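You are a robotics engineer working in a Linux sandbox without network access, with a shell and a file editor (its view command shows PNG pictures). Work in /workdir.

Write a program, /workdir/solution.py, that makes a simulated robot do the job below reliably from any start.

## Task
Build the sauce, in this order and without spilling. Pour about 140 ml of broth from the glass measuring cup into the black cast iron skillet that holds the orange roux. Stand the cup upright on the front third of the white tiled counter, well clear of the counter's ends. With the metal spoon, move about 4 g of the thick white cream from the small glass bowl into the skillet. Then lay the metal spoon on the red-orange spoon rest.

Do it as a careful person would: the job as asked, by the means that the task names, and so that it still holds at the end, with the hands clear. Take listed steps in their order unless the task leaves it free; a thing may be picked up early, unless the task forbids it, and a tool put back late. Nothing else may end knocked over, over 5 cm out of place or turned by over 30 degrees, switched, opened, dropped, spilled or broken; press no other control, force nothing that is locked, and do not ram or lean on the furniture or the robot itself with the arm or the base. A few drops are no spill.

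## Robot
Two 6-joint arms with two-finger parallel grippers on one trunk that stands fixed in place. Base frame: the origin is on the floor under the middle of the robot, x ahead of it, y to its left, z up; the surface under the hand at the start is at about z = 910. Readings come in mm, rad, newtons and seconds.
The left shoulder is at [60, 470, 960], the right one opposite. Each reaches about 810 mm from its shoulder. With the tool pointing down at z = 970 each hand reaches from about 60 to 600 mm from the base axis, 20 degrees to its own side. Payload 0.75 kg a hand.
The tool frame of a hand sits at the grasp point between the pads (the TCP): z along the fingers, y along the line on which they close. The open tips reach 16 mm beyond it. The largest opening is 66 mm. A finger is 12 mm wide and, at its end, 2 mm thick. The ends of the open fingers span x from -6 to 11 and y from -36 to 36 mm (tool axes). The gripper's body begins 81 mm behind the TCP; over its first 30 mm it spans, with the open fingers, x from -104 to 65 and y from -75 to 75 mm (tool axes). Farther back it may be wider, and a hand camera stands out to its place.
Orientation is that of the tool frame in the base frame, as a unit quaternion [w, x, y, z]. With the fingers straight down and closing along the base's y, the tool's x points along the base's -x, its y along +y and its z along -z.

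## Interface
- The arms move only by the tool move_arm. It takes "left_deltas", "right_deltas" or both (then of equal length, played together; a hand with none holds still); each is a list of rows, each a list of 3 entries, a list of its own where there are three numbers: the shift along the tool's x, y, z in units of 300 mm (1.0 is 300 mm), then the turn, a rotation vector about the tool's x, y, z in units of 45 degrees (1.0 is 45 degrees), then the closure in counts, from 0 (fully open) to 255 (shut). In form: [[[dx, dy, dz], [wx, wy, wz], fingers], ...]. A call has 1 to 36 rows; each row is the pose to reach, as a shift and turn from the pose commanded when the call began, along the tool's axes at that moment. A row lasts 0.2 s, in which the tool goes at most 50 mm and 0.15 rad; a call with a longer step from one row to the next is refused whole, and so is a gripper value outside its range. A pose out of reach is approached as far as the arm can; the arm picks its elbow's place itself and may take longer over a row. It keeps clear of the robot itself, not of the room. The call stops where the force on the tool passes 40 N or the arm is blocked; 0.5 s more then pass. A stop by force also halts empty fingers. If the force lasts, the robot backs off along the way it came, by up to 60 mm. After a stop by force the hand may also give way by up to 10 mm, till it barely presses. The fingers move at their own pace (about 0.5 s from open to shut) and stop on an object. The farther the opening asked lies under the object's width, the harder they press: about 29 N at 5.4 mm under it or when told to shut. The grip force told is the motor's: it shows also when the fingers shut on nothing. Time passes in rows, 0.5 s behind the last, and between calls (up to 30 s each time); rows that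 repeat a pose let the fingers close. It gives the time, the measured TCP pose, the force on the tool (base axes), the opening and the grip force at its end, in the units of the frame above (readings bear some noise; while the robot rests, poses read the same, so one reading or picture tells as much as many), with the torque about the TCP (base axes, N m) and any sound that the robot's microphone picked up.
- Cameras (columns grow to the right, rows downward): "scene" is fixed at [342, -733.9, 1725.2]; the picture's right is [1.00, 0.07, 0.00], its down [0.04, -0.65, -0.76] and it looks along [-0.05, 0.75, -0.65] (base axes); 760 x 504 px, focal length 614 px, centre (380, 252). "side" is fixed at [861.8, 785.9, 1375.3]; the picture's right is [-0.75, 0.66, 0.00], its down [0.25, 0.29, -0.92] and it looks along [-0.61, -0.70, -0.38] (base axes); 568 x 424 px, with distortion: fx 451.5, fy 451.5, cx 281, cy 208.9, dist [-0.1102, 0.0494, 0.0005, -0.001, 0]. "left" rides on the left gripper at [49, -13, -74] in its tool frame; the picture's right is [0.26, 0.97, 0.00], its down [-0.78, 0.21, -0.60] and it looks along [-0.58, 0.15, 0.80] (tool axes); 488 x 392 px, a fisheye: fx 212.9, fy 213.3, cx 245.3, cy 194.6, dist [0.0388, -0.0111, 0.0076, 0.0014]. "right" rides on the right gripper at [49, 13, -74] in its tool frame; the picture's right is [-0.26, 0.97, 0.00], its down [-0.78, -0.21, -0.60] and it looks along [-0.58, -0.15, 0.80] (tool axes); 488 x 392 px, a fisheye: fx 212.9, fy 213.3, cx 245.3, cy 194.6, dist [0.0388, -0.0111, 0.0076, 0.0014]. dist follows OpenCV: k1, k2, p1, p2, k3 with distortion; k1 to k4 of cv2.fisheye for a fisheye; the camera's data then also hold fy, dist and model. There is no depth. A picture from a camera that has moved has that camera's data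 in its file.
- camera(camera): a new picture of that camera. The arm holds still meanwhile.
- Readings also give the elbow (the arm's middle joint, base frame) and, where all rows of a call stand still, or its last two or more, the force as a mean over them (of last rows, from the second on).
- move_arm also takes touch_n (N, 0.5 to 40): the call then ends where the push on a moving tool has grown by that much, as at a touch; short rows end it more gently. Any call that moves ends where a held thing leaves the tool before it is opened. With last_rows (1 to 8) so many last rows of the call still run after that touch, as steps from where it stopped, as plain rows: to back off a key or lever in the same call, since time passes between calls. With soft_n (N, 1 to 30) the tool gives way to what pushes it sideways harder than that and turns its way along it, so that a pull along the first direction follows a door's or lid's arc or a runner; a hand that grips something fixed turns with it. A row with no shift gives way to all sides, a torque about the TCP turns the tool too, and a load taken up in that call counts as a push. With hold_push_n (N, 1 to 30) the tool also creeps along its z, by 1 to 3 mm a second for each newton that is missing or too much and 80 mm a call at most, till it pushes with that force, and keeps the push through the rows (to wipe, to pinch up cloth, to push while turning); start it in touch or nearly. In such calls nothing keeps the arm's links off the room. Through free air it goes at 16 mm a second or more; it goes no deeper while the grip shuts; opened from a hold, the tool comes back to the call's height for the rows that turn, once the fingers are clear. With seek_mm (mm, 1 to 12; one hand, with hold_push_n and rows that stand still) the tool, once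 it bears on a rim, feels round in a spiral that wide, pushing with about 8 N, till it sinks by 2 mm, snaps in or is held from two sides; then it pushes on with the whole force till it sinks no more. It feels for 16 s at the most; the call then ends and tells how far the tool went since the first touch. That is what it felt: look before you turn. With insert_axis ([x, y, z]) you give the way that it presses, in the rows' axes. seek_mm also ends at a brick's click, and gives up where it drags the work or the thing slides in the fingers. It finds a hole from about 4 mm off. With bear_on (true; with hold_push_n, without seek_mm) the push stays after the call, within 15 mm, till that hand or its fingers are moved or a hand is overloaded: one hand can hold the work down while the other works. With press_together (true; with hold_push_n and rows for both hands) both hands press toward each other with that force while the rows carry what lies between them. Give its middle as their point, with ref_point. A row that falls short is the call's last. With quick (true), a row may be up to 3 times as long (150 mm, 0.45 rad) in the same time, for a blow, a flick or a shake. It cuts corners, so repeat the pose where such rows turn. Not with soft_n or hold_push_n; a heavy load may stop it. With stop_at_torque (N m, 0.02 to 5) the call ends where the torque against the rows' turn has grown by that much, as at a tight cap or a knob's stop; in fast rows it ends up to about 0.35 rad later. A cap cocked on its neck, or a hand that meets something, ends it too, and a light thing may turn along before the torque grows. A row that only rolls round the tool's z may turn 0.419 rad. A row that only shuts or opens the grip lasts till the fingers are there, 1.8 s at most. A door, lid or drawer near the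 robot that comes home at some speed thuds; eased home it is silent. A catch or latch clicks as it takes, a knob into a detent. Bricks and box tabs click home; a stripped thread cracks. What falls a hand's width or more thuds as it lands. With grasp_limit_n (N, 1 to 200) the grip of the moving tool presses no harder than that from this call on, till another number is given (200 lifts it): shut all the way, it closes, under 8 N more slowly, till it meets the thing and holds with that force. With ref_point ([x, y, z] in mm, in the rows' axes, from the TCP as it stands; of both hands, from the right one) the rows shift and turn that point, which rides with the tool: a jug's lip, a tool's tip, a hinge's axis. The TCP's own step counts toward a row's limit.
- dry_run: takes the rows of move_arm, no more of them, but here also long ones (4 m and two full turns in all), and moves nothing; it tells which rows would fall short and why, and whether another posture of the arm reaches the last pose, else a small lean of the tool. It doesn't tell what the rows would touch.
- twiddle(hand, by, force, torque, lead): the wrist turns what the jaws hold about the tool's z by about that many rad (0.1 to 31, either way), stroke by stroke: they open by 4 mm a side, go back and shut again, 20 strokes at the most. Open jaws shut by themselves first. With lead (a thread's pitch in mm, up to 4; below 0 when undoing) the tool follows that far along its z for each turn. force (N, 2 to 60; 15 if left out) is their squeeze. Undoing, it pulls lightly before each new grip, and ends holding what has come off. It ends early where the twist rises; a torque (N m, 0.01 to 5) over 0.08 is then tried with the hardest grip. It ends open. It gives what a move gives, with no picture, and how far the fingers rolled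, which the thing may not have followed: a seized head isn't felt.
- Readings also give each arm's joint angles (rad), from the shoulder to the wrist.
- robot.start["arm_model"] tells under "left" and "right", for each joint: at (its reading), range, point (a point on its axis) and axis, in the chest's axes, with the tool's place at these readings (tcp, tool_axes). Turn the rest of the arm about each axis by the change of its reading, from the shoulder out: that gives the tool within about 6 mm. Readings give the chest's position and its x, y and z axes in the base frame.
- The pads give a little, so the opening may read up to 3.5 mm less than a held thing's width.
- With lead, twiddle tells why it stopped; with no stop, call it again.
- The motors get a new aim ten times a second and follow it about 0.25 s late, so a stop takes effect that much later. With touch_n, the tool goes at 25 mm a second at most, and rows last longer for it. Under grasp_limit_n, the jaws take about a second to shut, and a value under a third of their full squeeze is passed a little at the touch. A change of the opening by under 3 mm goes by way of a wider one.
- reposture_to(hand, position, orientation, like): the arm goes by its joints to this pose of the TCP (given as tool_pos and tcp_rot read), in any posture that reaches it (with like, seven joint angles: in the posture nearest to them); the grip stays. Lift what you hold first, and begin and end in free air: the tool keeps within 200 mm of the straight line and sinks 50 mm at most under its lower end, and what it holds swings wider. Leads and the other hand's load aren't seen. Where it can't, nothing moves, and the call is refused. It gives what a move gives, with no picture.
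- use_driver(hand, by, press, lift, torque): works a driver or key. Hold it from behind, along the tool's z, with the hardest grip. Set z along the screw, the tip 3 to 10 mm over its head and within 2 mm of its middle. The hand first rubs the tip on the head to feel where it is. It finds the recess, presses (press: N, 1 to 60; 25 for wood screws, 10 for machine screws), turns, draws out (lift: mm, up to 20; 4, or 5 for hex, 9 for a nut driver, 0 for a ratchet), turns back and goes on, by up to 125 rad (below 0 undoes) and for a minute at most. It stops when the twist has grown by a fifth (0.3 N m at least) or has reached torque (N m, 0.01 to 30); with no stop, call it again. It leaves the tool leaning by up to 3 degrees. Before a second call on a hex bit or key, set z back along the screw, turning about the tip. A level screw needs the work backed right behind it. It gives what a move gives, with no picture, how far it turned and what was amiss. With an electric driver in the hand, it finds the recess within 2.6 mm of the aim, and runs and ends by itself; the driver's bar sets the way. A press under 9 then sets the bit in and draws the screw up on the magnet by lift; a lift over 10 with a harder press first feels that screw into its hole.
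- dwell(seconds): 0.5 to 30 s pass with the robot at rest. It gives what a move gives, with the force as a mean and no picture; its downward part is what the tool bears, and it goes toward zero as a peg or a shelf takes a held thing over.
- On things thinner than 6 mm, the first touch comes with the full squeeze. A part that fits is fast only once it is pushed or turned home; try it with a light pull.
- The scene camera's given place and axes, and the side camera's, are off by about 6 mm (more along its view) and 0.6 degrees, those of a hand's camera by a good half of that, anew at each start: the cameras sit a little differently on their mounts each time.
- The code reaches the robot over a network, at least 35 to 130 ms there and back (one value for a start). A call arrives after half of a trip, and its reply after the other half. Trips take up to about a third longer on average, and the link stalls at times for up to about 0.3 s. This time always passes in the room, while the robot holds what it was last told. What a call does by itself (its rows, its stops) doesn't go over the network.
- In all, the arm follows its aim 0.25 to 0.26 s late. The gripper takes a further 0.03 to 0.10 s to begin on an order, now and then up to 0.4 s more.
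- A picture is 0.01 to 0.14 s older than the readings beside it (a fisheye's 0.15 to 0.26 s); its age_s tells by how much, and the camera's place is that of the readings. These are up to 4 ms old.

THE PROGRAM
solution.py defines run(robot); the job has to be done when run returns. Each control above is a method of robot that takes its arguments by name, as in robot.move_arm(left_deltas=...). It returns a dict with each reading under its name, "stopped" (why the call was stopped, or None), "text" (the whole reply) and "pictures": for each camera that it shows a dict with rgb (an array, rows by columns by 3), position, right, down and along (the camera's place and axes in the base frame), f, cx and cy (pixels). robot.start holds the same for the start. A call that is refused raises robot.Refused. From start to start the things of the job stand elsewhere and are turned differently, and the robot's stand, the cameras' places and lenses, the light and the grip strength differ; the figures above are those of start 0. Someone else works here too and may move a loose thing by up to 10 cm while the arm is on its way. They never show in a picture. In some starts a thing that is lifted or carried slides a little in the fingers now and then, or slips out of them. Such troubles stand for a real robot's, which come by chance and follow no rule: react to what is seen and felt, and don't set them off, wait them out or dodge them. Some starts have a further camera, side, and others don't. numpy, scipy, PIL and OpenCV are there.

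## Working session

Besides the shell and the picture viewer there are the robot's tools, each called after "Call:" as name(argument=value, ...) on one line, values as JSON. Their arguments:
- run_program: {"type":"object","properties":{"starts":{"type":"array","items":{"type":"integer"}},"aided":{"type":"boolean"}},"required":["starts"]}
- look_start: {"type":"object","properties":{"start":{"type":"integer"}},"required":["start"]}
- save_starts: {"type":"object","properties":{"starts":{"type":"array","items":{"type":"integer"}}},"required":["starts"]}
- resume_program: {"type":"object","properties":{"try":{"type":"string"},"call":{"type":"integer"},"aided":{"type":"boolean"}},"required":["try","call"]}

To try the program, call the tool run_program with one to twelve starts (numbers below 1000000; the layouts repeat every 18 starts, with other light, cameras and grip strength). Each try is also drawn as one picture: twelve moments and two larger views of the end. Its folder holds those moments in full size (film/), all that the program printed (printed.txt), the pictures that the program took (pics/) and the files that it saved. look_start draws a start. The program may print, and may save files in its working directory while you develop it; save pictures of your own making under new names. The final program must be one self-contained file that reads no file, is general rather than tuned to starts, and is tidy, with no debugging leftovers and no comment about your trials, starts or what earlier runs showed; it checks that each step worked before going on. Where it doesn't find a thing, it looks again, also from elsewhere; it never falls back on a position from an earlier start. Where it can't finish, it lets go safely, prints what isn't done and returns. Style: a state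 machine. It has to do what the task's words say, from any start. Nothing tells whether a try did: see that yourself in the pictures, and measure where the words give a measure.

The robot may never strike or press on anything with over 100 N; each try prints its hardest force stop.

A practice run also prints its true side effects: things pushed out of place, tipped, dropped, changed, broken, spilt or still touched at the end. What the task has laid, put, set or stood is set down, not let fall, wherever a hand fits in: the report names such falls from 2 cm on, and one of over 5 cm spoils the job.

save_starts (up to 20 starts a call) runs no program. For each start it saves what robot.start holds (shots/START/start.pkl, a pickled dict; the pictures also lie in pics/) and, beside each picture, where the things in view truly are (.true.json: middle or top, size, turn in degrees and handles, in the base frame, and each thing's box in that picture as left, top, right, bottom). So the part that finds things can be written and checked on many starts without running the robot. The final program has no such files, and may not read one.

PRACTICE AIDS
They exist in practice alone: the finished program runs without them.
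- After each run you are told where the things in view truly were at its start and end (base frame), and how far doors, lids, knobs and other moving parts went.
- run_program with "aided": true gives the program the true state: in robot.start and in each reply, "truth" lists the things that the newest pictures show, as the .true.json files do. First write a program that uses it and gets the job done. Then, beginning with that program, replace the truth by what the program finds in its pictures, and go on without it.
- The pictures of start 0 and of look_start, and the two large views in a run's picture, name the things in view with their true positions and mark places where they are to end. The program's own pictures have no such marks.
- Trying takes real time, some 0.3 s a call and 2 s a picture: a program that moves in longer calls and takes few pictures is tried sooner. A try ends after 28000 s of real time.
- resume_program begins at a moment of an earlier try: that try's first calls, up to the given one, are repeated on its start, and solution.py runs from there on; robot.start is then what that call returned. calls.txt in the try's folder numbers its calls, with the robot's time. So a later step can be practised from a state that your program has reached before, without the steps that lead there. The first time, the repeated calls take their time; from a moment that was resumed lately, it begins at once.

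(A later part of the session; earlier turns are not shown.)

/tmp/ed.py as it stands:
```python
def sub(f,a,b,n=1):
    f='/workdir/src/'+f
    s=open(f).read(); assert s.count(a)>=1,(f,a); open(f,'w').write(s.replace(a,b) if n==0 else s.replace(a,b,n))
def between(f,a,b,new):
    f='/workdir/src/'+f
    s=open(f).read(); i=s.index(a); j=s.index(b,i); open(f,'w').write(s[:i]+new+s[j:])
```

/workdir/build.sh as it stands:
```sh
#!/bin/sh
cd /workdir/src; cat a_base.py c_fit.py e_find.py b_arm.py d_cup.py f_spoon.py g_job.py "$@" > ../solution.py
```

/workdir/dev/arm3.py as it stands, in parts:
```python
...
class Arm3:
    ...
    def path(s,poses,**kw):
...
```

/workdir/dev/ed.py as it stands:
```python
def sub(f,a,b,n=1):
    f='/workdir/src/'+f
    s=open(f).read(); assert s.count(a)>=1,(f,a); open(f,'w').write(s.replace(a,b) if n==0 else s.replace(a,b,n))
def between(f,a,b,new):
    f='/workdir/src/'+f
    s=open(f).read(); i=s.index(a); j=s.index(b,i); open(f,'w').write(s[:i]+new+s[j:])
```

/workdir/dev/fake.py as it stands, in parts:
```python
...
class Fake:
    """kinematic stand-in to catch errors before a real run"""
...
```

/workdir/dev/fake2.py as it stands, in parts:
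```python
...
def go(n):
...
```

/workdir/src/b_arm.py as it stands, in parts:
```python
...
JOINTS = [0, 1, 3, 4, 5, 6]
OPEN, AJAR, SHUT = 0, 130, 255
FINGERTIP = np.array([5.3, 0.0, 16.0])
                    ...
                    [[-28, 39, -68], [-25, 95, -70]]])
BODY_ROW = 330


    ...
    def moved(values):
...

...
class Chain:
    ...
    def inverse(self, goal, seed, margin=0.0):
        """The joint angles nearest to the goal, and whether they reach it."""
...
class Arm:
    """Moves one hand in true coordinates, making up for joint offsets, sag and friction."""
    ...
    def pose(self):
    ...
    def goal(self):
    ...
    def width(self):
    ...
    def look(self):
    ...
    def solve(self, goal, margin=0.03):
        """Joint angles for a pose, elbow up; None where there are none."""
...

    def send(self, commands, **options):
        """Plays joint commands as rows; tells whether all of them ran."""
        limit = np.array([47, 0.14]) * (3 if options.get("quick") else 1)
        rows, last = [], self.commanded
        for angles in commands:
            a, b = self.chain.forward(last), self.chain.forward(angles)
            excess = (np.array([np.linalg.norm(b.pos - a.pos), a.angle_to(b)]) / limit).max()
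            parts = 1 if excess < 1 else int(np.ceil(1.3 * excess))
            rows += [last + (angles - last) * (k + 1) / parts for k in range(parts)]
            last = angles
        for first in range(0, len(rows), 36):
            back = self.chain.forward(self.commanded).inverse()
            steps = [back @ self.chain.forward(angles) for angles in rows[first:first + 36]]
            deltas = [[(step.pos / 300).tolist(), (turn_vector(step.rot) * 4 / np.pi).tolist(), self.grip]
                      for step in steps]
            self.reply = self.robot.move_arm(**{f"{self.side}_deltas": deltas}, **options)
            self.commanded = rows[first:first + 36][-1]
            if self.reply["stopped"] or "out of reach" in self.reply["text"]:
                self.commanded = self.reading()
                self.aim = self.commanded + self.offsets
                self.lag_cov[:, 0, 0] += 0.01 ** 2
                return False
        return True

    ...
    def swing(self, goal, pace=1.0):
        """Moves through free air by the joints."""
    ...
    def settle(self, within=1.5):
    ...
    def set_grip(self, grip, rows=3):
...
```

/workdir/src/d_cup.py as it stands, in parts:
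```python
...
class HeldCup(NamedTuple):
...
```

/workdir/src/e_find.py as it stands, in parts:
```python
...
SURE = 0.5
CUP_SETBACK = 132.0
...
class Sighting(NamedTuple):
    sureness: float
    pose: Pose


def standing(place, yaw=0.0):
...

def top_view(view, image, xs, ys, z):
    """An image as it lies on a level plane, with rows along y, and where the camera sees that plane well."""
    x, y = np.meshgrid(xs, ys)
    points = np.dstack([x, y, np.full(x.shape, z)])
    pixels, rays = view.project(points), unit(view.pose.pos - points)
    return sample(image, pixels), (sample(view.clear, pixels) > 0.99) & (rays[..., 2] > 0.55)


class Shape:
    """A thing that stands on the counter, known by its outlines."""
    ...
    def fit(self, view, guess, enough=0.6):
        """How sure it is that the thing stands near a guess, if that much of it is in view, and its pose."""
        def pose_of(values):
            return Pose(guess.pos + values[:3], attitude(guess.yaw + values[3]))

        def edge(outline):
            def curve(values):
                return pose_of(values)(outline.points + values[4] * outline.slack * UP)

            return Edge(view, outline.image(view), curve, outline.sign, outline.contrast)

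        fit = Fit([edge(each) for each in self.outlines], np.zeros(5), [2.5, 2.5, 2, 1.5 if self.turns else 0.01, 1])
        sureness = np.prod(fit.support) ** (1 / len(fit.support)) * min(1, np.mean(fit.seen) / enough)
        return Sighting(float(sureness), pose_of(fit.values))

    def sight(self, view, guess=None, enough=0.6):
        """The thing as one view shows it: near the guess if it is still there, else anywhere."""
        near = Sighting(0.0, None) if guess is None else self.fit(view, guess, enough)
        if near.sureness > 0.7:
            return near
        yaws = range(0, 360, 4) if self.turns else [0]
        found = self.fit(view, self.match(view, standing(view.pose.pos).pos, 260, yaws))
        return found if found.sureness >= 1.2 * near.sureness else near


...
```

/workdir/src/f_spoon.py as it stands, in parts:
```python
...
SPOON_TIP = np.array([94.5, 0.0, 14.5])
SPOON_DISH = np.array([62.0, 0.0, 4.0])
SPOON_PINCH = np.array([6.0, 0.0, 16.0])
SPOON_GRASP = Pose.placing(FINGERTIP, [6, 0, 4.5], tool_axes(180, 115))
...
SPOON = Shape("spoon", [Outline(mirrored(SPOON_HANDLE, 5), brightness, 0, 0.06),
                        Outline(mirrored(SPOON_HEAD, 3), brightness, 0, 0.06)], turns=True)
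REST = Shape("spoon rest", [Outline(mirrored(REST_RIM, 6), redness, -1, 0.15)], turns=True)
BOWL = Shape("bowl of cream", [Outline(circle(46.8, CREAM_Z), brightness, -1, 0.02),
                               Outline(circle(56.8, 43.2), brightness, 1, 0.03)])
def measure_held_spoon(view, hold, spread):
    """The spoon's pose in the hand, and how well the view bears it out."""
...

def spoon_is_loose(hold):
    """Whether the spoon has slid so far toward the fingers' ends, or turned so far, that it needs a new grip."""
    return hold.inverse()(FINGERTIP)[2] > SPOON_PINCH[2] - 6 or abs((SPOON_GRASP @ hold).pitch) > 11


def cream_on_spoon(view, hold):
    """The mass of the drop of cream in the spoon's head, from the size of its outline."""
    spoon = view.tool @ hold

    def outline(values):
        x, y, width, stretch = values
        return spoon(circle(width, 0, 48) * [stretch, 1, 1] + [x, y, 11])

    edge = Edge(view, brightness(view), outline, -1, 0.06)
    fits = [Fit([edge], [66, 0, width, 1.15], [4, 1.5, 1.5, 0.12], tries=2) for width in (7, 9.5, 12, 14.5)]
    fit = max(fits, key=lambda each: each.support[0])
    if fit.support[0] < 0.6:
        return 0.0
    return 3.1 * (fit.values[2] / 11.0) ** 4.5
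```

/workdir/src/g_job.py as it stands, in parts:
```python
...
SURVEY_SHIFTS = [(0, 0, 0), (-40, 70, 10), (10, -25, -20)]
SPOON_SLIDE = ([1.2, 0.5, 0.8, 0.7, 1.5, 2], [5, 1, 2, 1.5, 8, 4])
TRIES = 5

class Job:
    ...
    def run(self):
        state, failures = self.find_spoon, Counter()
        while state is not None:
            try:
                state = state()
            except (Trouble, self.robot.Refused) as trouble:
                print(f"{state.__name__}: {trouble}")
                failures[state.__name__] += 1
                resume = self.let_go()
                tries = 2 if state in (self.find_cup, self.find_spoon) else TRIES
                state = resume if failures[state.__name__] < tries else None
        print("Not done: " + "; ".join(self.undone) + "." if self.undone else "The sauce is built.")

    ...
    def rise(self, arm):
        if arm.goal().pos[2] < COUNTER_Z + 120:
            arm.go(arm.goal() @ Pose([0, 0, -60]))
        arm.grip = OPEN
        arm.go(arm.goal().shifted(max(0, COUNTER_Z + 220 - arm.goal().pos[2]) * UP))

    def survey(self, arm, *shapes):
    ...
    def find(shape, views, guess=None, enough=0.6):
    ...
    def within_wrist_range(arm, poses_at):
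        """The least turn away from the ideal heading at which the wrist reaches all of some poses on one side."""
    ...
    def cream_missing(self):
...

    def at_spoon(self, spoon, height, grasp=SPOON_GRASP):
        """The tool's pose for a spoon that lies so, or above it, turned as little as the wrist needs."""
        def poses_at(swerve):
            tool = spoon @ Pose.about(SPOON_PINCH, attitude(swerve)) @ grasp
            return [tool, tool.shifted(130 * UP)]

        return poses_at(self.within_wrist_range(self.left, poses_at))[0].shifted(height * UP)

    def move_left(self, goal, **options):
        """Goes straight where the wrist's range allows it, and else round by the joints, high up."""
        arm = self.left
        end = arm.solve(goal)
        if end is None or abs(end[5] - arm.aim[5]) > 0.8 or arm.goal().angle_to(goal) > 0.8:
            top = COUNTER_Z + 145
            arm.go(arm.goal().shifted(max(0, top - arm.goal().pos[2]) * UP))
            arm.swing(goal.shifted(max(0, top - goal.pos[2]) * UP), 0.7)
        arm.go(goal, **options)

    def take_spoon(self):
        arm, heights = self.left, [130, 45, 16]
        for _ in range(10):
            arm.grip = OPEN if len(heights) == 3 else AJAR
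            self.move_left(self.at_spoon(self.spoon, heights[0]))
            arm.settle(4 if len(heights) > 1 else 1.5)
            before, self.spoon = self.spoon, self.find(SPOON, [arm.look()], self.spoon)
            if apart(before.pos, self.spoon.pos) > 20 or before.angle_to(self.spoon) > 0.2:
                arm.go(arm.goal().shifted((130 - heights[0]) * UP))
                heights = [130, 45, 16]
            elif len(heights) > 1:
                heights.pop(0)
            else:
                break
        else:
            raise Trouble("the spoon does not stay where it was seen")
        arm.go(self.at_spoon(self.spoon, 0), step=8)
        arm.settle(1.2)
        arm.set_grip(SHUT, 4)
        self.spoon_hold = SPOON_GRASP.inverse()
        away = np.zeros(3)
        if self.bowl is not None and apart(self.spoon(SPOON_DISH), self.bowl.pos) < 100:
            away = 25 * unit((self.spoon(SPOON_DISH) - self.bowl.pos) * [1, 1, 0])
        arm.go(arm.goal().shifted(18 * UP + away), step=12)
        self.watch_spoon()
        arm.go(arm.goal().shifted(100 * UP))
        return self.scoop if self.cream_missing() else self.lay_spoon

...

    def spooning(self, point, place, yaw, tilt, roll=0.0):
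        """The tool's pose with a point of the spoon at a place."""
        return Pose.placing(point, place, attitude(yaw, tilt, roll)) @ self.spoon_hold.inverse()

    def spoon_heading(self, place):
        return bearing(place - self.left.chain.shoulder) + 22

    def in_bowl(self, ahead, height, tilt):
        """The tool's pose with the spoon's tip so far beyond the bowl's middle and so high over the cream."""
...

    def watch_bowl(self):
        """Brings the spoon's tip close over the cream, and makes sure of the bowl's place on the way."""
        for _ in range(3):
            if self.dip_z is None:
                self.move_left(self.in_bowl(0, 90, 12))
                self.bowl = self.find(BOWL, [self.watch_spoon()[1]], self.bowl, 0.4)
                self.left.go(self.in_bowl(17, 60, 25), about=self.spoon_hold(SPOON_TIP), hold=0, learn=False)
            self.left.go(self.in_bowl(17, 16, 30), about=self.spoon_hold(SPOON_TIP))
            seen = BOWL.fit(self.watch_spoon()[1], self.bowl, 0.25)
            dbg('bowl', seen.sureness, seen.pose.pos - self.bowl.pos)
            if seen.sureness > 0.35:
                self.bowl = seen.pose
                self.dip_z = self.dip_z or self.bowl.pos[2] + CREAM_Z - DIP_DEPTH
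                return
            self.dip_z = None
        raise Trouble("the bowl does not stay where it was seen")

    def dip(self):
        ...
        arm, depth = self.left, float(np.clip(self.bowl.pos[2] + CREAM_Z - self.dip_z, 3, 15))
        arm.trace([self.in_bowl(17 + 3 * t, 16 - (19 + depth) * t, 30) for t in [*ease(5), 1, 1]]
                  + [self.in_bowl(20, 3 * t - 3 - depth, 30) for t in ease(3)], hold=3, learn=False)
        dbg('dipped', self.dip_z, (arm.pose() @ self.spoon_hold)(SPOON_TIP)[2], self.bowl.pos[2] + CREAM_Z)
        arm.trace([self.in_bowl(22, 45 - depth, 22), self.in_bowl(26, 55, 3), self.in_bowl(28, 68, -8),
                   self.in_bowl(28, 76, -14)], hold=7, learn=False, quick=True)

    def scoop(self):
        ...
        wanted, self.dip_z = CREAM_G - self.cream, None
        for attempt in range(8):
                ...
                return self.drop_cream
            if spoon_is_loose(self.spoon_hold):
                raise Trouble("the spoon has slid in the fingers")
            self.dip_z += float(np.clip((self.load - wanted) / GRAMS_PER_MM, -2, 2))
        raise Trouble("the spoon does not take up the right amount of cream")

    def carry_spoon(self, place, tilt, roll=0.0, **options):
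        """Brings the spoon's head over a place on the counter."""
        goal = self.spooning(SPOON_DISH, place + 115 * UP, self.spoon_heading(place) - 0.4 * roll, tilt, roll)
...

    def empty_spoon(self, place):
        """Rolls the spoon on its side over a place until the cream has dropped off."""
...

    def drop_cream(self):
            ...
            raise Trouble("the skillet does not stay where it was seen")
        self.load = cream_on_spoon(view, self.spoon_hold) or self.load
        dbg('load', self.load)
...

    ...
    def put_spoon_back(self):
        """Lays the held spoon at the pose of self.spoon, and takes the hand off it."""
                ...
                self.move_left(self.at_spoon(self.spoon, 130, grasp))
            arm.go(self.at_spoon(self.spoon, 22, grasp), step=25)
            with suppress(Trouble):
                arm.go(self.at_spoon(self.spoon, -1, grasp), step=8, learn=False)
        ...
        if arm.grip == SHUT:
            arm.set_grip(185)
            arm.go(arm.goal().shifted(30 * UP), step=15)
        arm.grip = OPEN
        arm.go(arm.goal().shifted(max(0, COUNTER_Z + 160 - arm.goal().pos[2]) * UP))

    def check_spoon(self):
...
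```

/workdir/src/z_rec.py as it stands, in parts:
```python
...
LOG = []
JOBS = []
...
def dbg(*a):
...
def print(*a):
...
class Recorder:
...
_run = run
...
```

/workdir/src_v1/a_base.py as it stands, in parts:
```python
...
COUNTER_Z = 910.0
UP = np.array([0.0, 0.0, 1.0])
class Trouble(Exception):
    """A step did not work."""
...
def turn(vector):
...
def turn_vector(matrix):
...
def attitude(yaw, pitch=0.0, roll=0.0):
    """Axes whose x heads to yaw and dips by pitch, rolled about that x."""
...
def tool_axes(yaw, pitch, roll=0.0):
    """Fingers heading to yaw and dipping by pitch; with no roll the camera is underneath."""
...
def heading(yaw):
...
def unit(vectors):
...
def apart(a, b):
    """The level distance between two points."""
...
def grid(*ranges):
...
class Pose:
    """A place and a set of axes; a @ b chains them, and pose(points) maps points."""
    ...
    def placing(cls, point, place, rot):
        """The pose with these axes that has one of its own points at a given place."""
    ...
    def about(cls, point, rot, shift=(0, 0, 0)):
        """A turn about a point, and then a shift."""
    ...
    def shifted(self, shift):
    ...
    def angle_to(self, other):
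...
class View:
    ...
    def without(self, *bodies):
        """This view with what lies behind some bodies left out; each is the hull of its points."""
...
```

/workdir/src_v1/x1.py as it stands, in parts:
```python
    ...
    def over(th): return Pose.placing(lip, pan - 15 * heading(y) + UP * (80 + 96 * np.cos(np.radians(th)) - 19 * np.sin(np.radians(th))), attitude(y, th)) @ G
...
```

View /workdir/dev/m1.png

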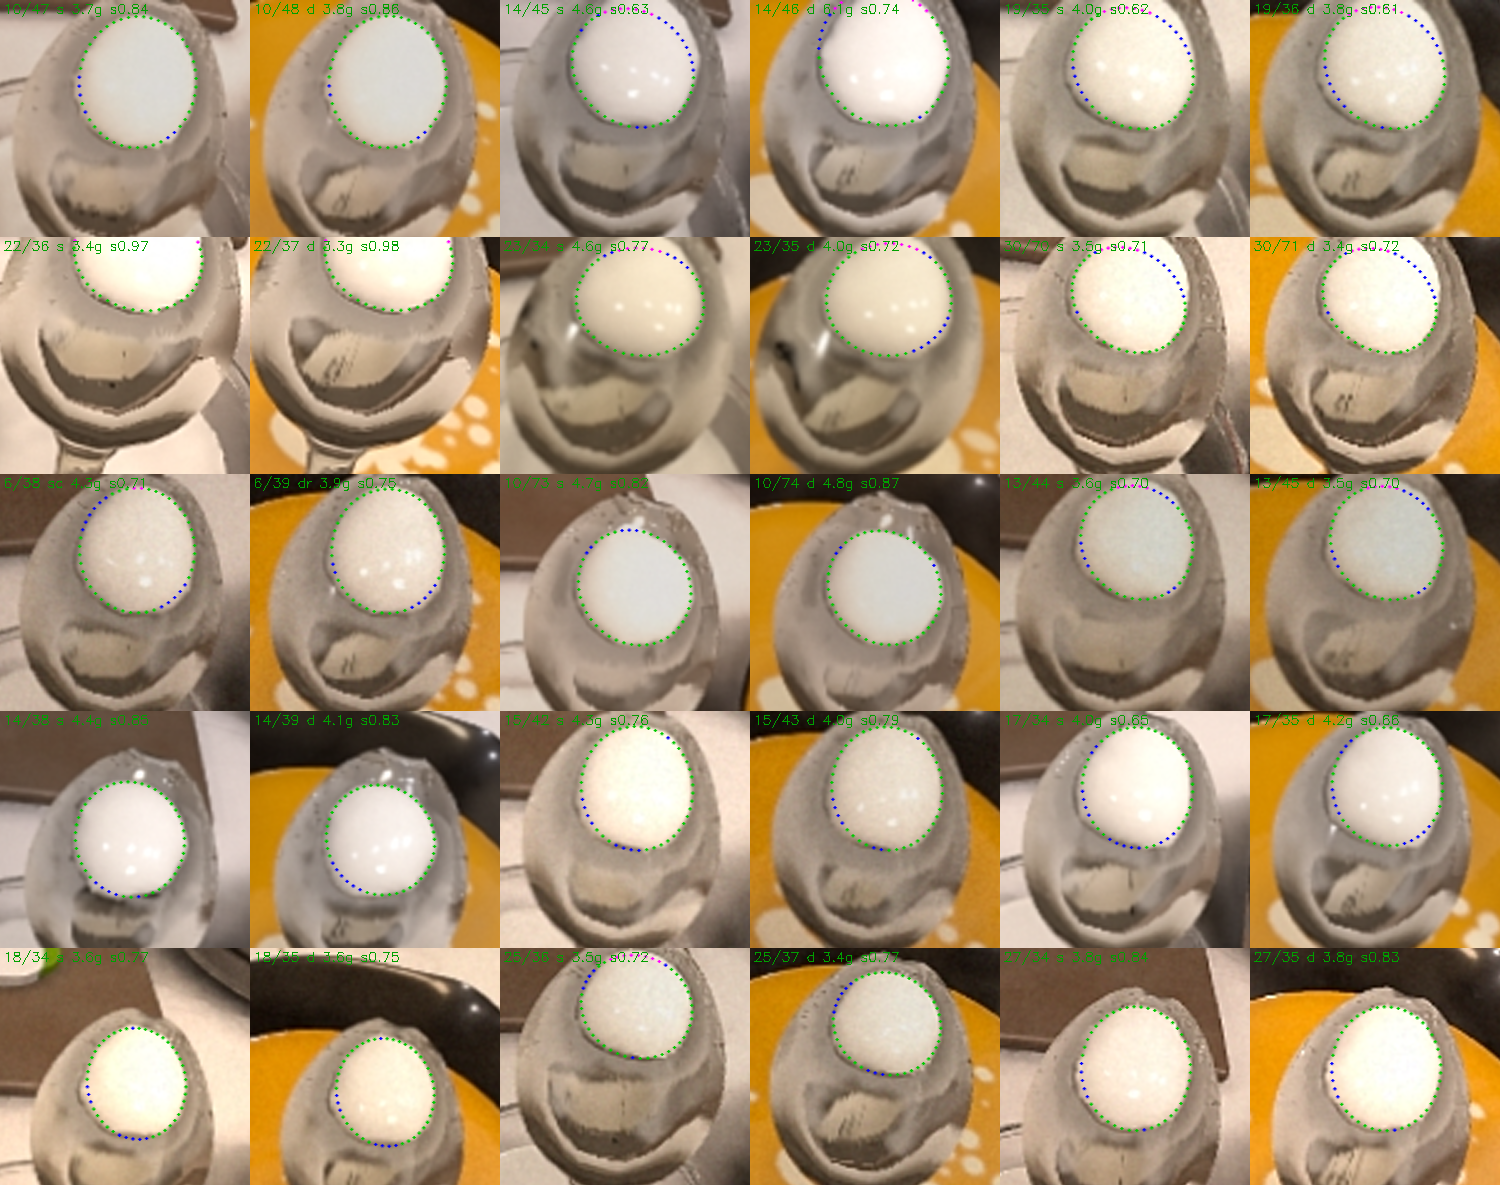

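```bash
cd /workdir; cp -r src src_v2; python - <<'E'
import sys; sys.path.insert(0,'dev')
from ed import *
# --- find
sub('e_find.py','''    sureness: float
    pose: Pose
''','''    sureness: float
    pose: Pose
    support: float
''')
sub('e_find.py','return Sighting(float(sureness), pose_of(fit.values))','return Sighting(float(sureness), pose_of(fit.values), float(np.mean(fit.support)))')
sub('e_find.py','Sighting(0.0, None)','Sighting(0.0, None, 0.0)')
sub('e_find.py','''def top_view(''','''def clearance(points, drums):
    """How far some points keep from upright drums, each given by its foot, radius and height."""
    return min(np.maximum(np.hypot(*(points - foot)[:, :2].T) - radius, (points - foot)[:, 2] - height).min()
               for foot, radius, height in drums)


def top_view(''')
# --- arm
sub('b_arm.py','OPEN, AJAR, SHUT = 0, 130, 255','OPEN, AJAR, NARROW, SHUT = 0, 130, 170, 255')
sub('b_arm.py','BODY_ROW = 330\n','''NARROW_HAND = np.array([FINGERTIP + [across * (6 + 0.35 * back), side * (14 + 0.7 * back), -back]
                        for back in range(0, 71, 5) for across in (-1, 0, 1) for side in (-1, 0, 1)])
BODY_ROW = 330
''')
sub('b_arm.py','''    def send(self''','''    def raised(self, pose, height):
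        """A pose that much higher, with the fingers turned toward straight down as far as the reach needs."""
        lean = np.cross(UP, pose.rot[:, 2])
        poses = [Pose(pose.pos + max(height, 0) * UP, turn(share * lean) @ pose.rot) for share in (0, 0.5, 1)]
        return next((each for each in poses if self.solve(each, 0.05) is not None), poses[0])

    def lift(self, z, **options):
        """Goes up to a height over the counter."""
        height = COUNTER_Z + z - self.goal().pos[2]
        if height > 1:
            self.go(self.raised(self.goal(), height), **options)

    def send(self''')
# --- spoon
between('f_spoon.py','SPOON_PINCH =','CREAM_Z','''SPOON_PINCH = np.array([16.0, 0.0, 17.5])
SPOON_GRASP = Pose.placing(FINGERTIP, [16, 0, 5.5], tool_axes(180, 115))
SPOON_GRASPS = [SPOON_GRASP] + [
    Pose.about([16, 0, 5.5], attitude(0, pitch, roll), (2 + 0.12 * abs(roll)) * UP) @ SPOON_GRASP
    for pitch, roll in [(0, 15), (0, -15), (20, 0), (20, 15), (20, -15), (0, 30), (0, -30), (20, 30), (20, -30)]]
SPOON_SLIDE = ([1.2, 0.5, 0.8, 0.7, 1.5, 2], [3, 1, 2, 2, 7, 8])
REST_DRUMS = [(65, 50), (10, 32), (-40, 25), (-90, 25)]
''')
between('f_spoon.py','def spoon_is_loose','def cream_on_spoon','')
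sub('g_job.py','SPOON_SLIDE = ([1.2, 0.5, 0.8, 0.7, 1.5, 2], [5, 1, 2, 1.5, 8, 4])\n','')
sub('g_job.py','''        state, failures = self.find_spoon, Counter()
        while state is not None:
            try:
                state = state()
''','''        state, visits, failures = self.find_spoon, Counter(), Counter()
        while state is not None:
            visits[state.__name__] += 1
            try:
                if visits[state.__name__] > 3 * TRIES:
                    raise Trouble("the job makes no headway")
                state = state()
''')
sub('g_job.py','''        arm.go(arm.goal().shifted(max(0, COUNTER_Z + 220 - arm.goal().pos[2]) * UP))
''','''        arm.lift(220)
''')
between('g_job.py','    def at_spoon(','    def spooning(','''    def at_spoon(self, spoon, height, grasp=SPOON_GRASP):
        """The tool's pose for a spoon that lies so, or above it, turned as little as the wrist needs."""
        arm = self.left

        def poses_at(swerve):
            tool = spoon @ Pose.about(SPOON_PINCH, attitude(swerve)) @ grasp
            return [tool, arm.raised(tool, 130)]

        tool = poses_at(self.within_wrist_range(arm, poses_at))[0]
        return arm.raised(tool, height) if height > 0 else tool.shifted(height * UP)

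    def move_left(self, goal, **options):
        """Goes straight where the wrist's range allows it, and else round by the joints, high up."""
        arm = self.left
        end = arm.solve(goal)
        if end is None or abs(end[5] - arm.aim[5]) > 0.8 or arm.goal().angle_to(goal) > 0.8:
            arm.lift(145)
            arm.swing(arm.raised(goal, COUNTER_Z + 145 - goal.pos[2]), 0.7)
        arm.go(goal, **options)

    def vessels(self):
        return [(self.bowl.pos, 58, 45), (self.left_pan.pos, 130, 52)]

    def room_for(self, spoon, grasp):
        return clearance((spoon @ grasp)(NARROW_HAND), self.vessels())

    def choose_grasp(self):
        """The grasp that leans least, of those that are in reach and keep the hand off the bowl and the skillet."""
        for grasp in sorted(SPOON_GRASPS, key=lambda each: -min(6, self.room_for(self.spoon, each))):
            with suppress(Trouble):
                self.at_spoon(self.spoon, 0, grasp)
                if self.room_for(self.spoon, grasp) > -4:
                    return grasp
        raise Trouble("the hand cannot get at the spoon")

    def look_at_spoon(self, height, grasp):
        """Looks at the lying spoon from a height; tells whether it still lies where it did."""
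        arm = self.left
        arm.grip = OPEN if height > 100 else NARROW
        self.move_left(self.at_spoon(self.spoon, height, grasp))
        arm.settle(4 if height > 20 else 1.5)
        view = arm.look()
        if height > 100:
            with suppress(Trouble):
                self.bowl = self.find(BOWL, [view], self.bowl, 0.4)
        seen = SPOON.sight(view, self.spoon)
        dbg('lying', height, seen.sureness, seen.pose.pos, seen.pose.yaw, self.bowl.pos, self.room_for(seen.pose, grasp), SPOON_GRASPS.index(grasp))
        if seen.sureness < SURE:
            if height > 100:
                raise Trouble("the spoon is not seen")
            return False
        before, self.spoon = self.spoon, seen.pose
        return apart(before.pos, self.spoon.pos) < (20 if height > 100 else 8) and before.angle_to(self.spoon) < 0.2

    def take_spoon(self):
        """Comes down on the spoon in stages, and begins again from above if it has been moved."""
        for _ in range(5):
            self.left.lift(130)
            if not self.look_at_spoon(130, self.choose_grasp()):
                continue
            grasp = self.choose_grasp()
            if all(self.look_at_spoon(height, grasp) for height in ([45, 16] if grasp is SPOON_GRASP else [45])):
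                return self.pinch_spoon if grasp is SPOON_GRASP else self.pull_spoon_clear(grasp)
        raise Trouble("the spoon does not stay where it was seen")

    def pull_spoon_clear(self, grasp):
        """Draws the spoon, with a leaning hand, to the nearest place where it can be taken properly."""
        arm, front = self.left, self.cup_place[0] - CUP_SETBACK
        drums = self.vessels() + [(self.rest([x, 0, 0]), radius, 20) for x, radius in REST_DRUMS]
        outline = np.vstack([each.points for each in SPOON.outlines])
        for shift in sorted(grid(range(-90, 91, 10), range(-90, 91, 10), [0]), key=np.linalg.norm):
            spoon = self.spoon.shifted(shift)
            if (spoon.pos[0] > front + 55 and clearance(spoon(outline), drums) > 4
                    and self.room_for(spoon, SPOON_GRASP) > 16
                    and arm.solve((spoon @ SPOON_GRASP).shifted(50 * UP), 0.07) is not None):
                break
        else:
            raise Trouble("there is no room to take the spoon")
        dbg('pull', shift)
        tool = self.at_spoon(self.spoon, 0, grasp)
        arm.go(tool, step=10)
        arm.settle(1.5)
        arm.set_grip(SHUT, 4)
        arm.go(tool.shifted(shift + 4 * UP), step=10)
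        arm.go(tool.shifted(shift), learn=False)
        self.spoon = spoon
        self.put_spoon_back()
        return self.take_spoon

    def pinch_spoon(self):
        """Shuts the fingers on the spoon's neck, each time lower, until it lies behind the pads; then lifts it."""
        arm, height = self.left, 0.0
        for _ in range(5):
            arm.go(self.at_spoon(self.spoon, height), step=8)
            arm.settle(1.2)
            arm.set_grip(SHUT, 4)
            if arm.width() < 3.8:
                break
            height += 2 if arm.width() > 7 else -1.6
            arm.set_grip(NARROW)
        else:
            raise Trouble("the spoon's neck does not come to lie behind the pads")
        self.spoon_hold, away = SPOON_GRASP.inverse(), np.zeros(3)
        if apart(self.spoon(SPOON_DISH), self.bowl.pos) < 90:
            away = 20 * unit((self.spoon(SPOON_DISH) - self.bowl.pos) * [1, 1, 0])
        arm.go(arm.raised(arm.goal().shifted(away), 18), step=12)
        self.watch_spoon(SPOON_SLIDE[1:])
        arm.lift(135)
        return self.scoop if self.cream_missing() else self.lay_spoon

    def watch_spoon(self, spreads=SPOON_SLIDE):
        """Looks at the held spoon and notes how far it has slid; gives the view, and the view without the spoon."""
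        if not 2.2 < self.left.width() < 4.3:
            raise Trouble("the spoon's neck is not behind the pads")
        view = self.left.look()
        for spread in spreads:
            hold, support = measure_held_spoon(view, self.spoon_hold, spread)
            if support > 0.65:
                break
        dbg('spoon', support, self.left.width(), (SPOON_GRASP @ hold)(SPOON_TIP), (SPOON_GRASP @ hold).pitch, np.degrees(turn_vector((SPOON_GRASP @ hold).rot))[0])
        if support < 0.45 or abs((SPOON_GRASP @ hold).pitch) > 10:
            raise Trouble("the spoon has turned in the fingers")
        self.spoon_hold = hold
        return view, view.without(*[(view.tool @ hold)(outline.points) for outline in SPOON.outlines])

''')
sub('g_job.py','chain.shoulder) + 22','chain.shoulder) + 34')
sub('g_job.py','''    def watch_bowl(self):''','''    def over(self, place, tilt, roll=0.0):
        """The tool's pose with the spoon's head well over a place on the counter."""
        return self.spooning(SPOON_DISH, place + 115 * UP, self.spoon_heading(place) - 0.5 * roll, tilt, roll)

    def watch_bowl(self):''')
between('g_job.py','''                self.move_left(self.in_bowl(0, 90, 12))''','''                self.bowl = seen.pose
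''','''                self.move_left(self.over(self.bowl.pos + 75 * heading(self.spoon_heading(self.bowl.pos) + 90), 8))
                self.bowl = self.find(BOWL, [self.watch_spoon()[1]], self.bowl, 0.4)
                self.left.go(self.in_bowl(26, 60, 25), about=self.spoon_hold(SPOON_TIP), hold=0, learn=False)
            self.left.go(self.in_bowl(26, 16, 30), about=self.spoon_hold(SPOON_TIP))
            seen = BOWL.fit(self.watch_spoon()[1], self.bowl)
            dbg('bowl', seen.support, seen.pose.pos - self.bowl.pos)
            if seen.support > 0.35:
''')
sub('g_job.py','self.in_bowl(17 + 3 * t,','self.in_bowl(26 + 3 * t,')
sub('g_job.py','self.in_bowl(20, 3 * t','self.in_bowl(29, 3 * t')
sub('g_job.py','''[self.in_bowl(22, 45 - depth, 22), self.in_bowl(26, 55, 3), self.in_bowl(28, 68, -8),
                   self.in_bowl(28, 76, -14)]''','''[self.in_bowl(30, 45 - depth, 22), self.in_bowl(32, 55, 3), self.in_bowl(33, 68, -8),
                   self.in_bowl(33, 76, -14)]''')
sub('g_job.py','''            if spoon_is_loose(self.spoon_hold):
                raise Trouble("the spoon has slid in the fingers")
''','')
between('g_job.py','''        """Brings the spoon's head over a place on the counter."""''','    def empty_spoon','''        self.left.go(self.over(place, tilt, roll), about=self.spoon_hold(SPOON_DISH), **{"swivel": 0.13, **options})

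''')
sub('g_job.py','self.load = cream_on_spoon(view, self.spoon_hold) or self.load','self.load = (self.load + (cream_on_spoon(view, self.spoon_hold) or self.load)) / 2')
sub('g_job.py','''                arm.go(arm.goal().shifted((130 - heights[0]) * UP))
                heights = [130, 55]''','''                arm.lift(140)
                heights = [130, 55]''')
sub('g_job.py','''            arm.go(self.at_spoon(self.spoon, 22, grasp), step=25)
''','''            arm.go(self.at_spoon(self.spoon, 22, grasp), step=15)
''')
sub('g_job.py','''            arm.set_grip(185)
            arm.go(arm.goal().shifted(30 * UP), step=15)
        arm.grip = OPEN
        arm.go(arm.goal().shifted(max(0, COUNTER_Z + 160 - arm.goal().pos[2]) * UP))
''','''            arm.set_grip(185)
        arm.lift(70, step=15)
        arm.grip = OPEN
        arm.lift(150)
''')
E
sed -n '/def laying_grasp/,$p' src/g_job.py; cat dev/fake2.py | head -80
```

```text
    def laying_grasp(self):
        """The tool on the spoon, at its first slant: a spoon that has turned is turned back by what it is laid on."""
        return Pose.placing(FINGERTIP, self.spoon_hold.inverse()(FINGERTIP), SPOON_GRASP.rot)

    def lay_spoon(self):
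        arm, heights = self.left, [130, 55]
        for _ in range(8):
            self.move_left(self.at_spoon(self.rest, heights[0], self.laying_grasp()))
            _, around = self.watch_spoon()
            before, self.rest = self.rest, self.find(REST, [around], self.rest, 0.3)
            if apart(before.pos, self.rest.pos) > 25 or before.angle_to(self.rest) > 0.2:
                arm.lift(140)
                heights = [130, 55]
            elif len(heights) > 1:
                heights.pop(0)
            else:
                break
        else:
            raise Trouble("the spoon rest does not stay where it was seen")
        self.spoon = self.rest.shifted(4 * UP)
        self.put_spoon_back()
        return self.check_spoon

    def put_spoon_back(self):
        """Lays the held spoon at the pose of self.spoon, and takes the hand off it."""
        arm = self.left
        if self.spoon_hold is not None and arm.width() > 0.8:
            if self.load > 0.5:
                self.load = 0.0
                self.carry_spoon(self.bowl.pos, -8)
                self.empty_spoon(self.bowl.pos)
            grasp = self.laying_grasp()
            if apart(arm.goal().pos, self.spoon.pos) > 50:
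                self.move_left(self.at_spoon(self.spoon, 130, grasp))
            arm.go(self.at_spoon(self.spoon, 22, grasp), step=15)
            with suppress(Trouble):
                arm.go(self.at_spoon(self.spoon, -1, grasp), step=8, learn=False)
        self.spoon_hold = None
        if arm.grip == SHUT:
            arm.set_grip(185)
        arm.lift(70, step=15)
        arm.grip = OPEN
        arm.lift(150)

    def check_spoon(self):
        view = self.left.look()
        self.rest, self.spoon = self.find(REST, [view], self.rest), self.find(SPOON, [view], self.spoon)
        lying = self.rest.inverse() @ self.spoon
        if np.hypot(*lying.pos[:2]) > 25 or abs(lying.yaw) > 15:
            raise Trouble("the spoon does not lie on its rest")
        self.undone = []
        with suppress(Trouble):
            self.park(self.left)


def run(robot):
    Job(robot).run()
import sys,os; sys.path.insert(0,'/workdir'); sys.path.insert(0,'/workdir/dev')
from fake import Fake,np
os.chdir('/tmp'); import solution as C
def go(n):
    R=Fake(n); T={t['name']:t for t in R.start['truth']}; R.r['text']='time'
    def tp(n):
        t=T[n]; c=np.array(t['centre'][:2]); y=t['yaw']
        if n=='measuring cup': y+=180; c=c+17*C.heading(y)[:2]
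        if n=='cast iron skillet': c=c-66*C.heading(y)[:2]
        if n=='spoon rest': y+=90
        return C.standing(c,y)
    N={'skillet':'cast iron skillet','bowl of cream':'prep bowl'}; W={k:tp(k) for k in('measuring cup','cast iron skillet','spoon','spoon rest','prep bowl')}; S={'level':73.2}
    def sight(s,v,g=None,e=0):
        k=N.get(s.name,s.name); j=C.JOBS[0]
        if k=='spoon' and len(j.undone)==1: return C.Sighting(1,j.spoon)
        if k=='measuring cup' and j.first_level and j.level<70: return C.Sighting(1,j.cup)
        return C.Sighting(1,W[k])
    C.Shape.sight=C.Shape.fit=sight; C.Arm.calibrate=lambda s,v:None
    C.place_for_cup=lambda v,c,p:c.pos-[20,0,0]; C.measure_standing_cup=lambda v,g,l:(g,73.2 if l==70 else l)
    C.measure_held_cup=lambda v,h,l,ls,p,sp:C.HeldCup(1,1,h,l); C.measure_held_spoon=lambda v,h,sp:(h,1)
    C.cream_on_spoon=lambda v,h:0. if 'empty' in C.LOG[-1]['tag'] else 4.
    C.Arm.width=lambda s:4.5
    C.LOG.clear(); C._run(C.Recorder(R)); j=C.JOBS[0]
    Q={h:np.array([e['r'][h+'_joint angles'] for e in C.LOG if e['kind']=='move_arm']) for h in('left','right')}
    print(n,'setback',j.lip_setback,'time',R.r['time'],'calls',len(C.LOG),'pics',sum(e['kind']=='camera' for e in C.LOG),'min q4',Q['left'][:,3].min().round(2),Q['right'][:,3].min().round(2),'max',Q['left'][:,3].max().round(2),Q['right'][:,3].max().round(2))
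for n in (map(int,sys.argv[1:]) if sys.argv[1:] else range(18)): go(n)
```

```bash
cd /workdir; python - <<'E'
import sys; sys.path.insert(0,'dev')
from ed import *
between('f_spoon.py','SPOON_GRASPS =','SPOON_SLIDE','''SPOON_PULLS = [Pose.about([16, 0, 5.5], attitude(0, pitch, roll), (2 + 0.12 * abs(roll)) * UP) @ SPOON_GRASP
               for roll in (0, 15, -15, 30, -30) for pitch in (0, 20)]
''')
sub('f_spoon.py','REST = Shape(','SPOON_BODY = np.vstack([outline.points for outline in SPOON.outlines])\nREST = Shape(')
sub('f_spoon.py','REST_DRUMS = [(65, 50), (10, 32), (-40, 25), (-90, 25)]','REST_DRUMS = [(65, 50), (10, 32), (-25, 25), (-60, 25), (-92, 25)]')
between('g_job.py','    def choose_grasp','    def look_at_spoon','''    def lies_well(self, spoon, margin):
        """Whether the hand has the room and the reach to lift a spoon that lies so."""
        tools = (spoon @ Pose.about(SPOON_PINCH, attitude(swerve)) @ SPOON_GRASP for swerve in (0, 15))
        return (min(clearance(spoon(SPOON_BODY), self.vessels()), self.room_for(spoon, SPOON_GRASP)) > margin
                and any(self.left.solve(tool.shifted((30 + 2 * margin) * UP), 0.07) is not None for tool in tools))

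    def choose_grasp(self):
        """The proper grasp if the spoon lies well; else the least leaning one that keeps off bowl and skillet."""
        if self.lies_well(self.spoon, 4):
            return SPOON_GRASP
        for grasp in sorted(SPOON_PULLS, key=lambda each: -min(6, self.room_for(self.spoon, each))):
            with suppress(Trouble):
                self.at_spoon(self.spoon, 0, grasp)
                if self.room_for(self.spoon, grasp) > -4:
                    return grasp
        raise Trouble("the hand cannot get at the spoon")

''')
sub('g_job.py','SPOON_GRASPS.index(grasp)','([SPOON_GRASP] + SPOON_PULLS).index(grasp)')
between('g_job.py','''        drums = self.vessels() + [''','''        else:
            raise Trouble("there is no room''','''        rest = [(self.rest([x, 0, 0]), radius, 20) for x, radius in REST_DRUMS]
        for shift in sorted(grid(range(-90, 91, 10), range(-90, 91, 10), [0]), key=np.linalg.norm):
            spoon = self.spoon.shifted(shift)
            if spoon.pos[0] > front + 55 and clearance(spoon(SPOON_BODY), rest) > 3 and self.lies_well(spoon, 14):
                break
''')
between('g_job.py','        self.spoon_hold, away =','        self.watch_spoon(SPOON_SLIDE','''        self.spoon_hold = SPOON_GRASP.inverse()
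        arm.go(arm.goal().shifted(18 * UP), step=12)
''')
E
./build.sh z_rec.py
cat > dev/fake2.py <<'E'
import sys,os,time; sys.path.insert(0,'/workdir'); sys.path.insert(0,'/workdir/dev')
from fake import Fake,np
os.chdir('/tmp'); import solution as C
def go(n,seed=None):
    R=Fake(n); T={t['name']:t for t in R.start['truth']}; R.r['text']='time'
    def tp(n):
        t=T[n]; c=np.array(t['centre'][:2]); y=t['yaw']
        if n=='measuring cup': y+=180; c=c+17*C.heading(y)[:2]
        if n=='cast iron skillet': c=c-66*C.heading(y)[:2]
        if n=='spoon rest': y+=90
        return C.standing(c,y)
    N={'skillet':'cast iron skillet','bowl of cream':'prep bowl'}; W={k:tp(k) for k in('measuring cup','cast iron skillet','spoon','spoon rest','prep bowl')}; S={'level':73.2}
    roll=yaw=0; g=np.random.default_rng(seed)
    if seed is not None:
        roll,yaw=g.choice([-17,0,17]),g.uniform(-5,5)
        for _ in range(500):
            sp=C.standing(W['spoon'].pos+g.uniform(40,100)*C.heading(g.uniform(0,360)),W['spoon'].yaw+g.uniform(-15,15) if seed%2 else g.uniform(0,360))
            dr=[(W['prep bowl'].pos,48,45),(W['cast iron skillet'].pos,125,52)]+[(W['spoon rest']([x,0,0]),r,20) for x,r in C.REST_DRUMS]
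            if C.clearance(sp(C.SPOON_BODY),dr)>0 and W['prep bowl'].pos[0]-150<sp.pos[0]<W['prep bowl'].pos[0]+100: break
        W['spoon']=sp
    def sight(s,v,g=None,e=0):
        k=N.get(s.name,s.name); j=C.JOBS[0]
        if k=='spoon' and j.spoon is not None: return C.Sighting(1,j.spoon,1)
        if k=='measuring cup' and j.first_level and j.level<70: return C.Sighting(1,j.cup,1)
        return C.Sighting(1,W[k],1)
    C.Shape.sight=C.Shape.fit=sight; C.Arm.calibrate=lambda s,v:None
    C.place_for_cup=lambda v,c,p:c.pos-[20,0,0]; C.measure_standing_cup=lambda v,g,l:(g,73.2 if l==70 else l)
    C.measure_held_cup=lambda v,h,l,ls,p,sp:C.HeldCup(1,1,h,l); C.measure_held_spoon=lambda v,h,sp:(C.SPOON_GRASP.inverse()@C.Pose.about(C.SPOON_PINCH,C.attitude(yaw,0,roll)),1)
    C.cream_on_spoon=lambda v,h:0. if 'empty' in C.LOG[-1]['tag'] else 4.
    C.Arm.width=lambda s:4.5 if s.side=='right' else 3.2
    out=[]; C.print=lambda *a:out.append(' '.join(map(str,a))); t=time.time()
    C.LOG.clear(); C._run(C.Recorder(R)); j=C.JOBS[0]
    pull=any('pull' in e['tag'] for e in C.LOG)
    print(n,seed,np.round(W['spoon'].pos[:2]),round(W['spoon'].yaw),'roll',roll,'pull' if pull else '','time',round(R.r['time']),'calls',len(C.LOG),'cpu',round(time.time()-t),[o for o in out if ':' in o])
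if sys.argv[1:2]==['r']:
    for s in range(int(sys.argv[2]),int(sys.argv[3])): go(s%18,s+s//18)
else:
    for n in (map(int,sys.argv[1:]) if sys.argv[1:] else range(18)): go(n)
E
cd dev; (timeout 500 python fake2.py > /tmp/f1.txt 2>&1 &); timeout 550 python fake2.py r 0 36; cat /tmp/f1.txt
```

```text
0 0 [269. 310.] -97 roll 17  time 154 calls 106 cpu 6 []
1 1 [414. 366.] -9 roll 0  time 146 calls 103 cpu 2 []
2 2 [309. 343.] -158 roll 17 pull time 168 calls 117 cpu 2 []
3 3 [370. 288.] -178 roll 17  time 146 calls 103 cpu 2 []
4 4 [383. 382.] -141 roll 17  time 149 calls 105 cpu 2 []
5 5 [330. 293.] -9 roll 17  time 147 calls 103 cpu 2 []
6 6 [351. 364.] -5 roll 0  time 144 calls 101 cpu 1 []
7 7 [457. 370.] 177 roll 17  time 153 calls 106 cpu 7 []
8 8 [269. 254.] -47 roll 17  time 154 calls 105 cpu 8 []
9 9 [332. 311.] -156 roll 0 pull time 173 calls 117 cpu 3 []
10 10 [433. 295.] -63 roll 17  time 148 calls 104 cpu 2 []
11 11 [479. 422.] 144 roll -17  time 162 calls 107 cpu 3 []
12 12 [360. 373.] 41 roll 0  time 152 calls 105 cpu 2 []
13 13 [519. 342.] 141 roll 17  time 156 calls 109 cpu 6 []
14 14 [379. 352.] 82 roll -17  time 154 calls 106 cpu 5 []
15 15 [433. 336.] 8 roll 17  time 146 calls 103 cpu 2 []
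16 16 [338. 202.] -136 roll 0  time 147 calls 103 cpu 2 []
17 17 [257. 283.] -173 roll 17  time 147 calls 103 cpu 1 []
0 19 [395. 390.] 165 roll 0  time 154 calls 106 cpu 5 []
1 20 [321. 374.] 147 roll 17  time 147 calls 105 cpu 1 []
2 21 [252. 436.] -102 roll -17  time 154 calls 106 cpu 2 []
3 22 [421. 294.] 165 roll 17  time 146 calls 103 cpu 1 []
4 23 [333. 365.] 9 roll -17  time 147 calls 103 cpu 1 []
5 24 [272. 221.] -157 roll 0  time 148 calls 105 cpu 2 []
6 25 [359. 359.] -30 roll 0  time 149 calls 106 cpu 1 []
7 26 [317. 313.] 61 roll 17 pull time 168 calls 117 cpu 6 []
8 27 [342. 316.] 75 roll -17  time 143 calls 117 cpu 3 ['take_spoon: the hand cannot get at the spoon', 'take_spoon: the hand cannot get at the spoon', 'take_spoon: the hand cannot get at the spoon', 'take_spoon: the hand cannot get at the spoon', 'take_spoon: the hand cannot get at the spoon', 'Not done: the cream is not in the skillet; the spoon is not on its rest.']
9 28 [403. 403.] 18 roll 0  time 154 calls 104 cpu 2 []
10 29 [338. 339.] 165 roll 17  time 147 calls 105 cpu 1 []
11 30 [468. 363.] 141 roll -17  time 162 calls 107 cpu 2 []
12 31 [307. 434.] 170 roll 0  time 153 calls 107 cpu 2 []
13 32 [521. 331.] -118 roll 17 pull time 168 calls 118 cpu 6 []
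14 33 [445. 294.] -22 roll 17 pull time 171 calls 118 cpu 10 []
15 34 [343. 275.] 174 roll -17 pull time 164 calls 116 cpu 2 []
16 35 [455. 133.] -19 roll -17 pull time 426 calls 278 cpu 4 ['drop_cream: the left arm cannot reach [ 339.  -70. 1029.]', 'drop_cream: the left arm cannot reach [ 339.  -70. 1029.]', 'drop_cream: the left arm cannot reach [ 339.  -70. 1029.]', 'drop_cream: the left arm cannot reach [ 339.  -70. 1029.]', 'drop_cream: the left arm cannot reach [ 339.  -70. 1029.]', 'Not done: the cream is not in the skillet; the spoon is not on its rest.']
17 36 [245. 239.] -45 roll 0  time 148 calls 102 cpu 1 []
0 None [343. 369.] 171 roll 0  time 154 calls 106 cpu 5 []
1 None [368. 381.] -3 roll 0  time 146 calls 103 cpu 2 []
2 None [340. 390.] -90 roll 0 pull time 168 calls 117 cpu 3 []
3 None [447. 331.] -166 roll 0  time 146 calls 103 cpu 2 []
4 None [297. 334.] 4 roll 0  time 146 calls 103 cpu 2 []
5 None [346. 224.] 4 roll 0  time 147 calls 103 cpu 2 []
6 None [395. 320.] -15 roll 0  time 144 calls 101 cpu 2 []
7 None [365. 367.] 167 roll 0  time 154 calls 106 cpu 5 []
8 None [255. 311.] 84 roll 0  time 154 calls 106 cpu 2 []
9 None [319. 386.] -162 roll 0  time 156 calls 106 cpu 2 []
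10 None [370. 313.] 169 roll 0  time 148 calls 105 cpu 1 []
11 None [404. 408.] 155 roll 0  time 162 calls 107 cpu 2 []
12 None [386. 420.] 165 roll 0  time 153 calls 107 cpu 2 []
13 None [425. 351.] 147 roll 0  time 153 calls 106 cpu 6 []
14 None [443. 355.] -23 roll 0  time 156 calls 107 cpu 6 []
15 None [375. 319.] 6 roll 0 pull time 159 calls 114 cpu 2 []
16 None [364. 165.] -7 roll 0  time 145 calls 101 cpu 2 []
17 None [314. 255.] -176 roll 0  time 147 calls 103 cpu 2 []
```

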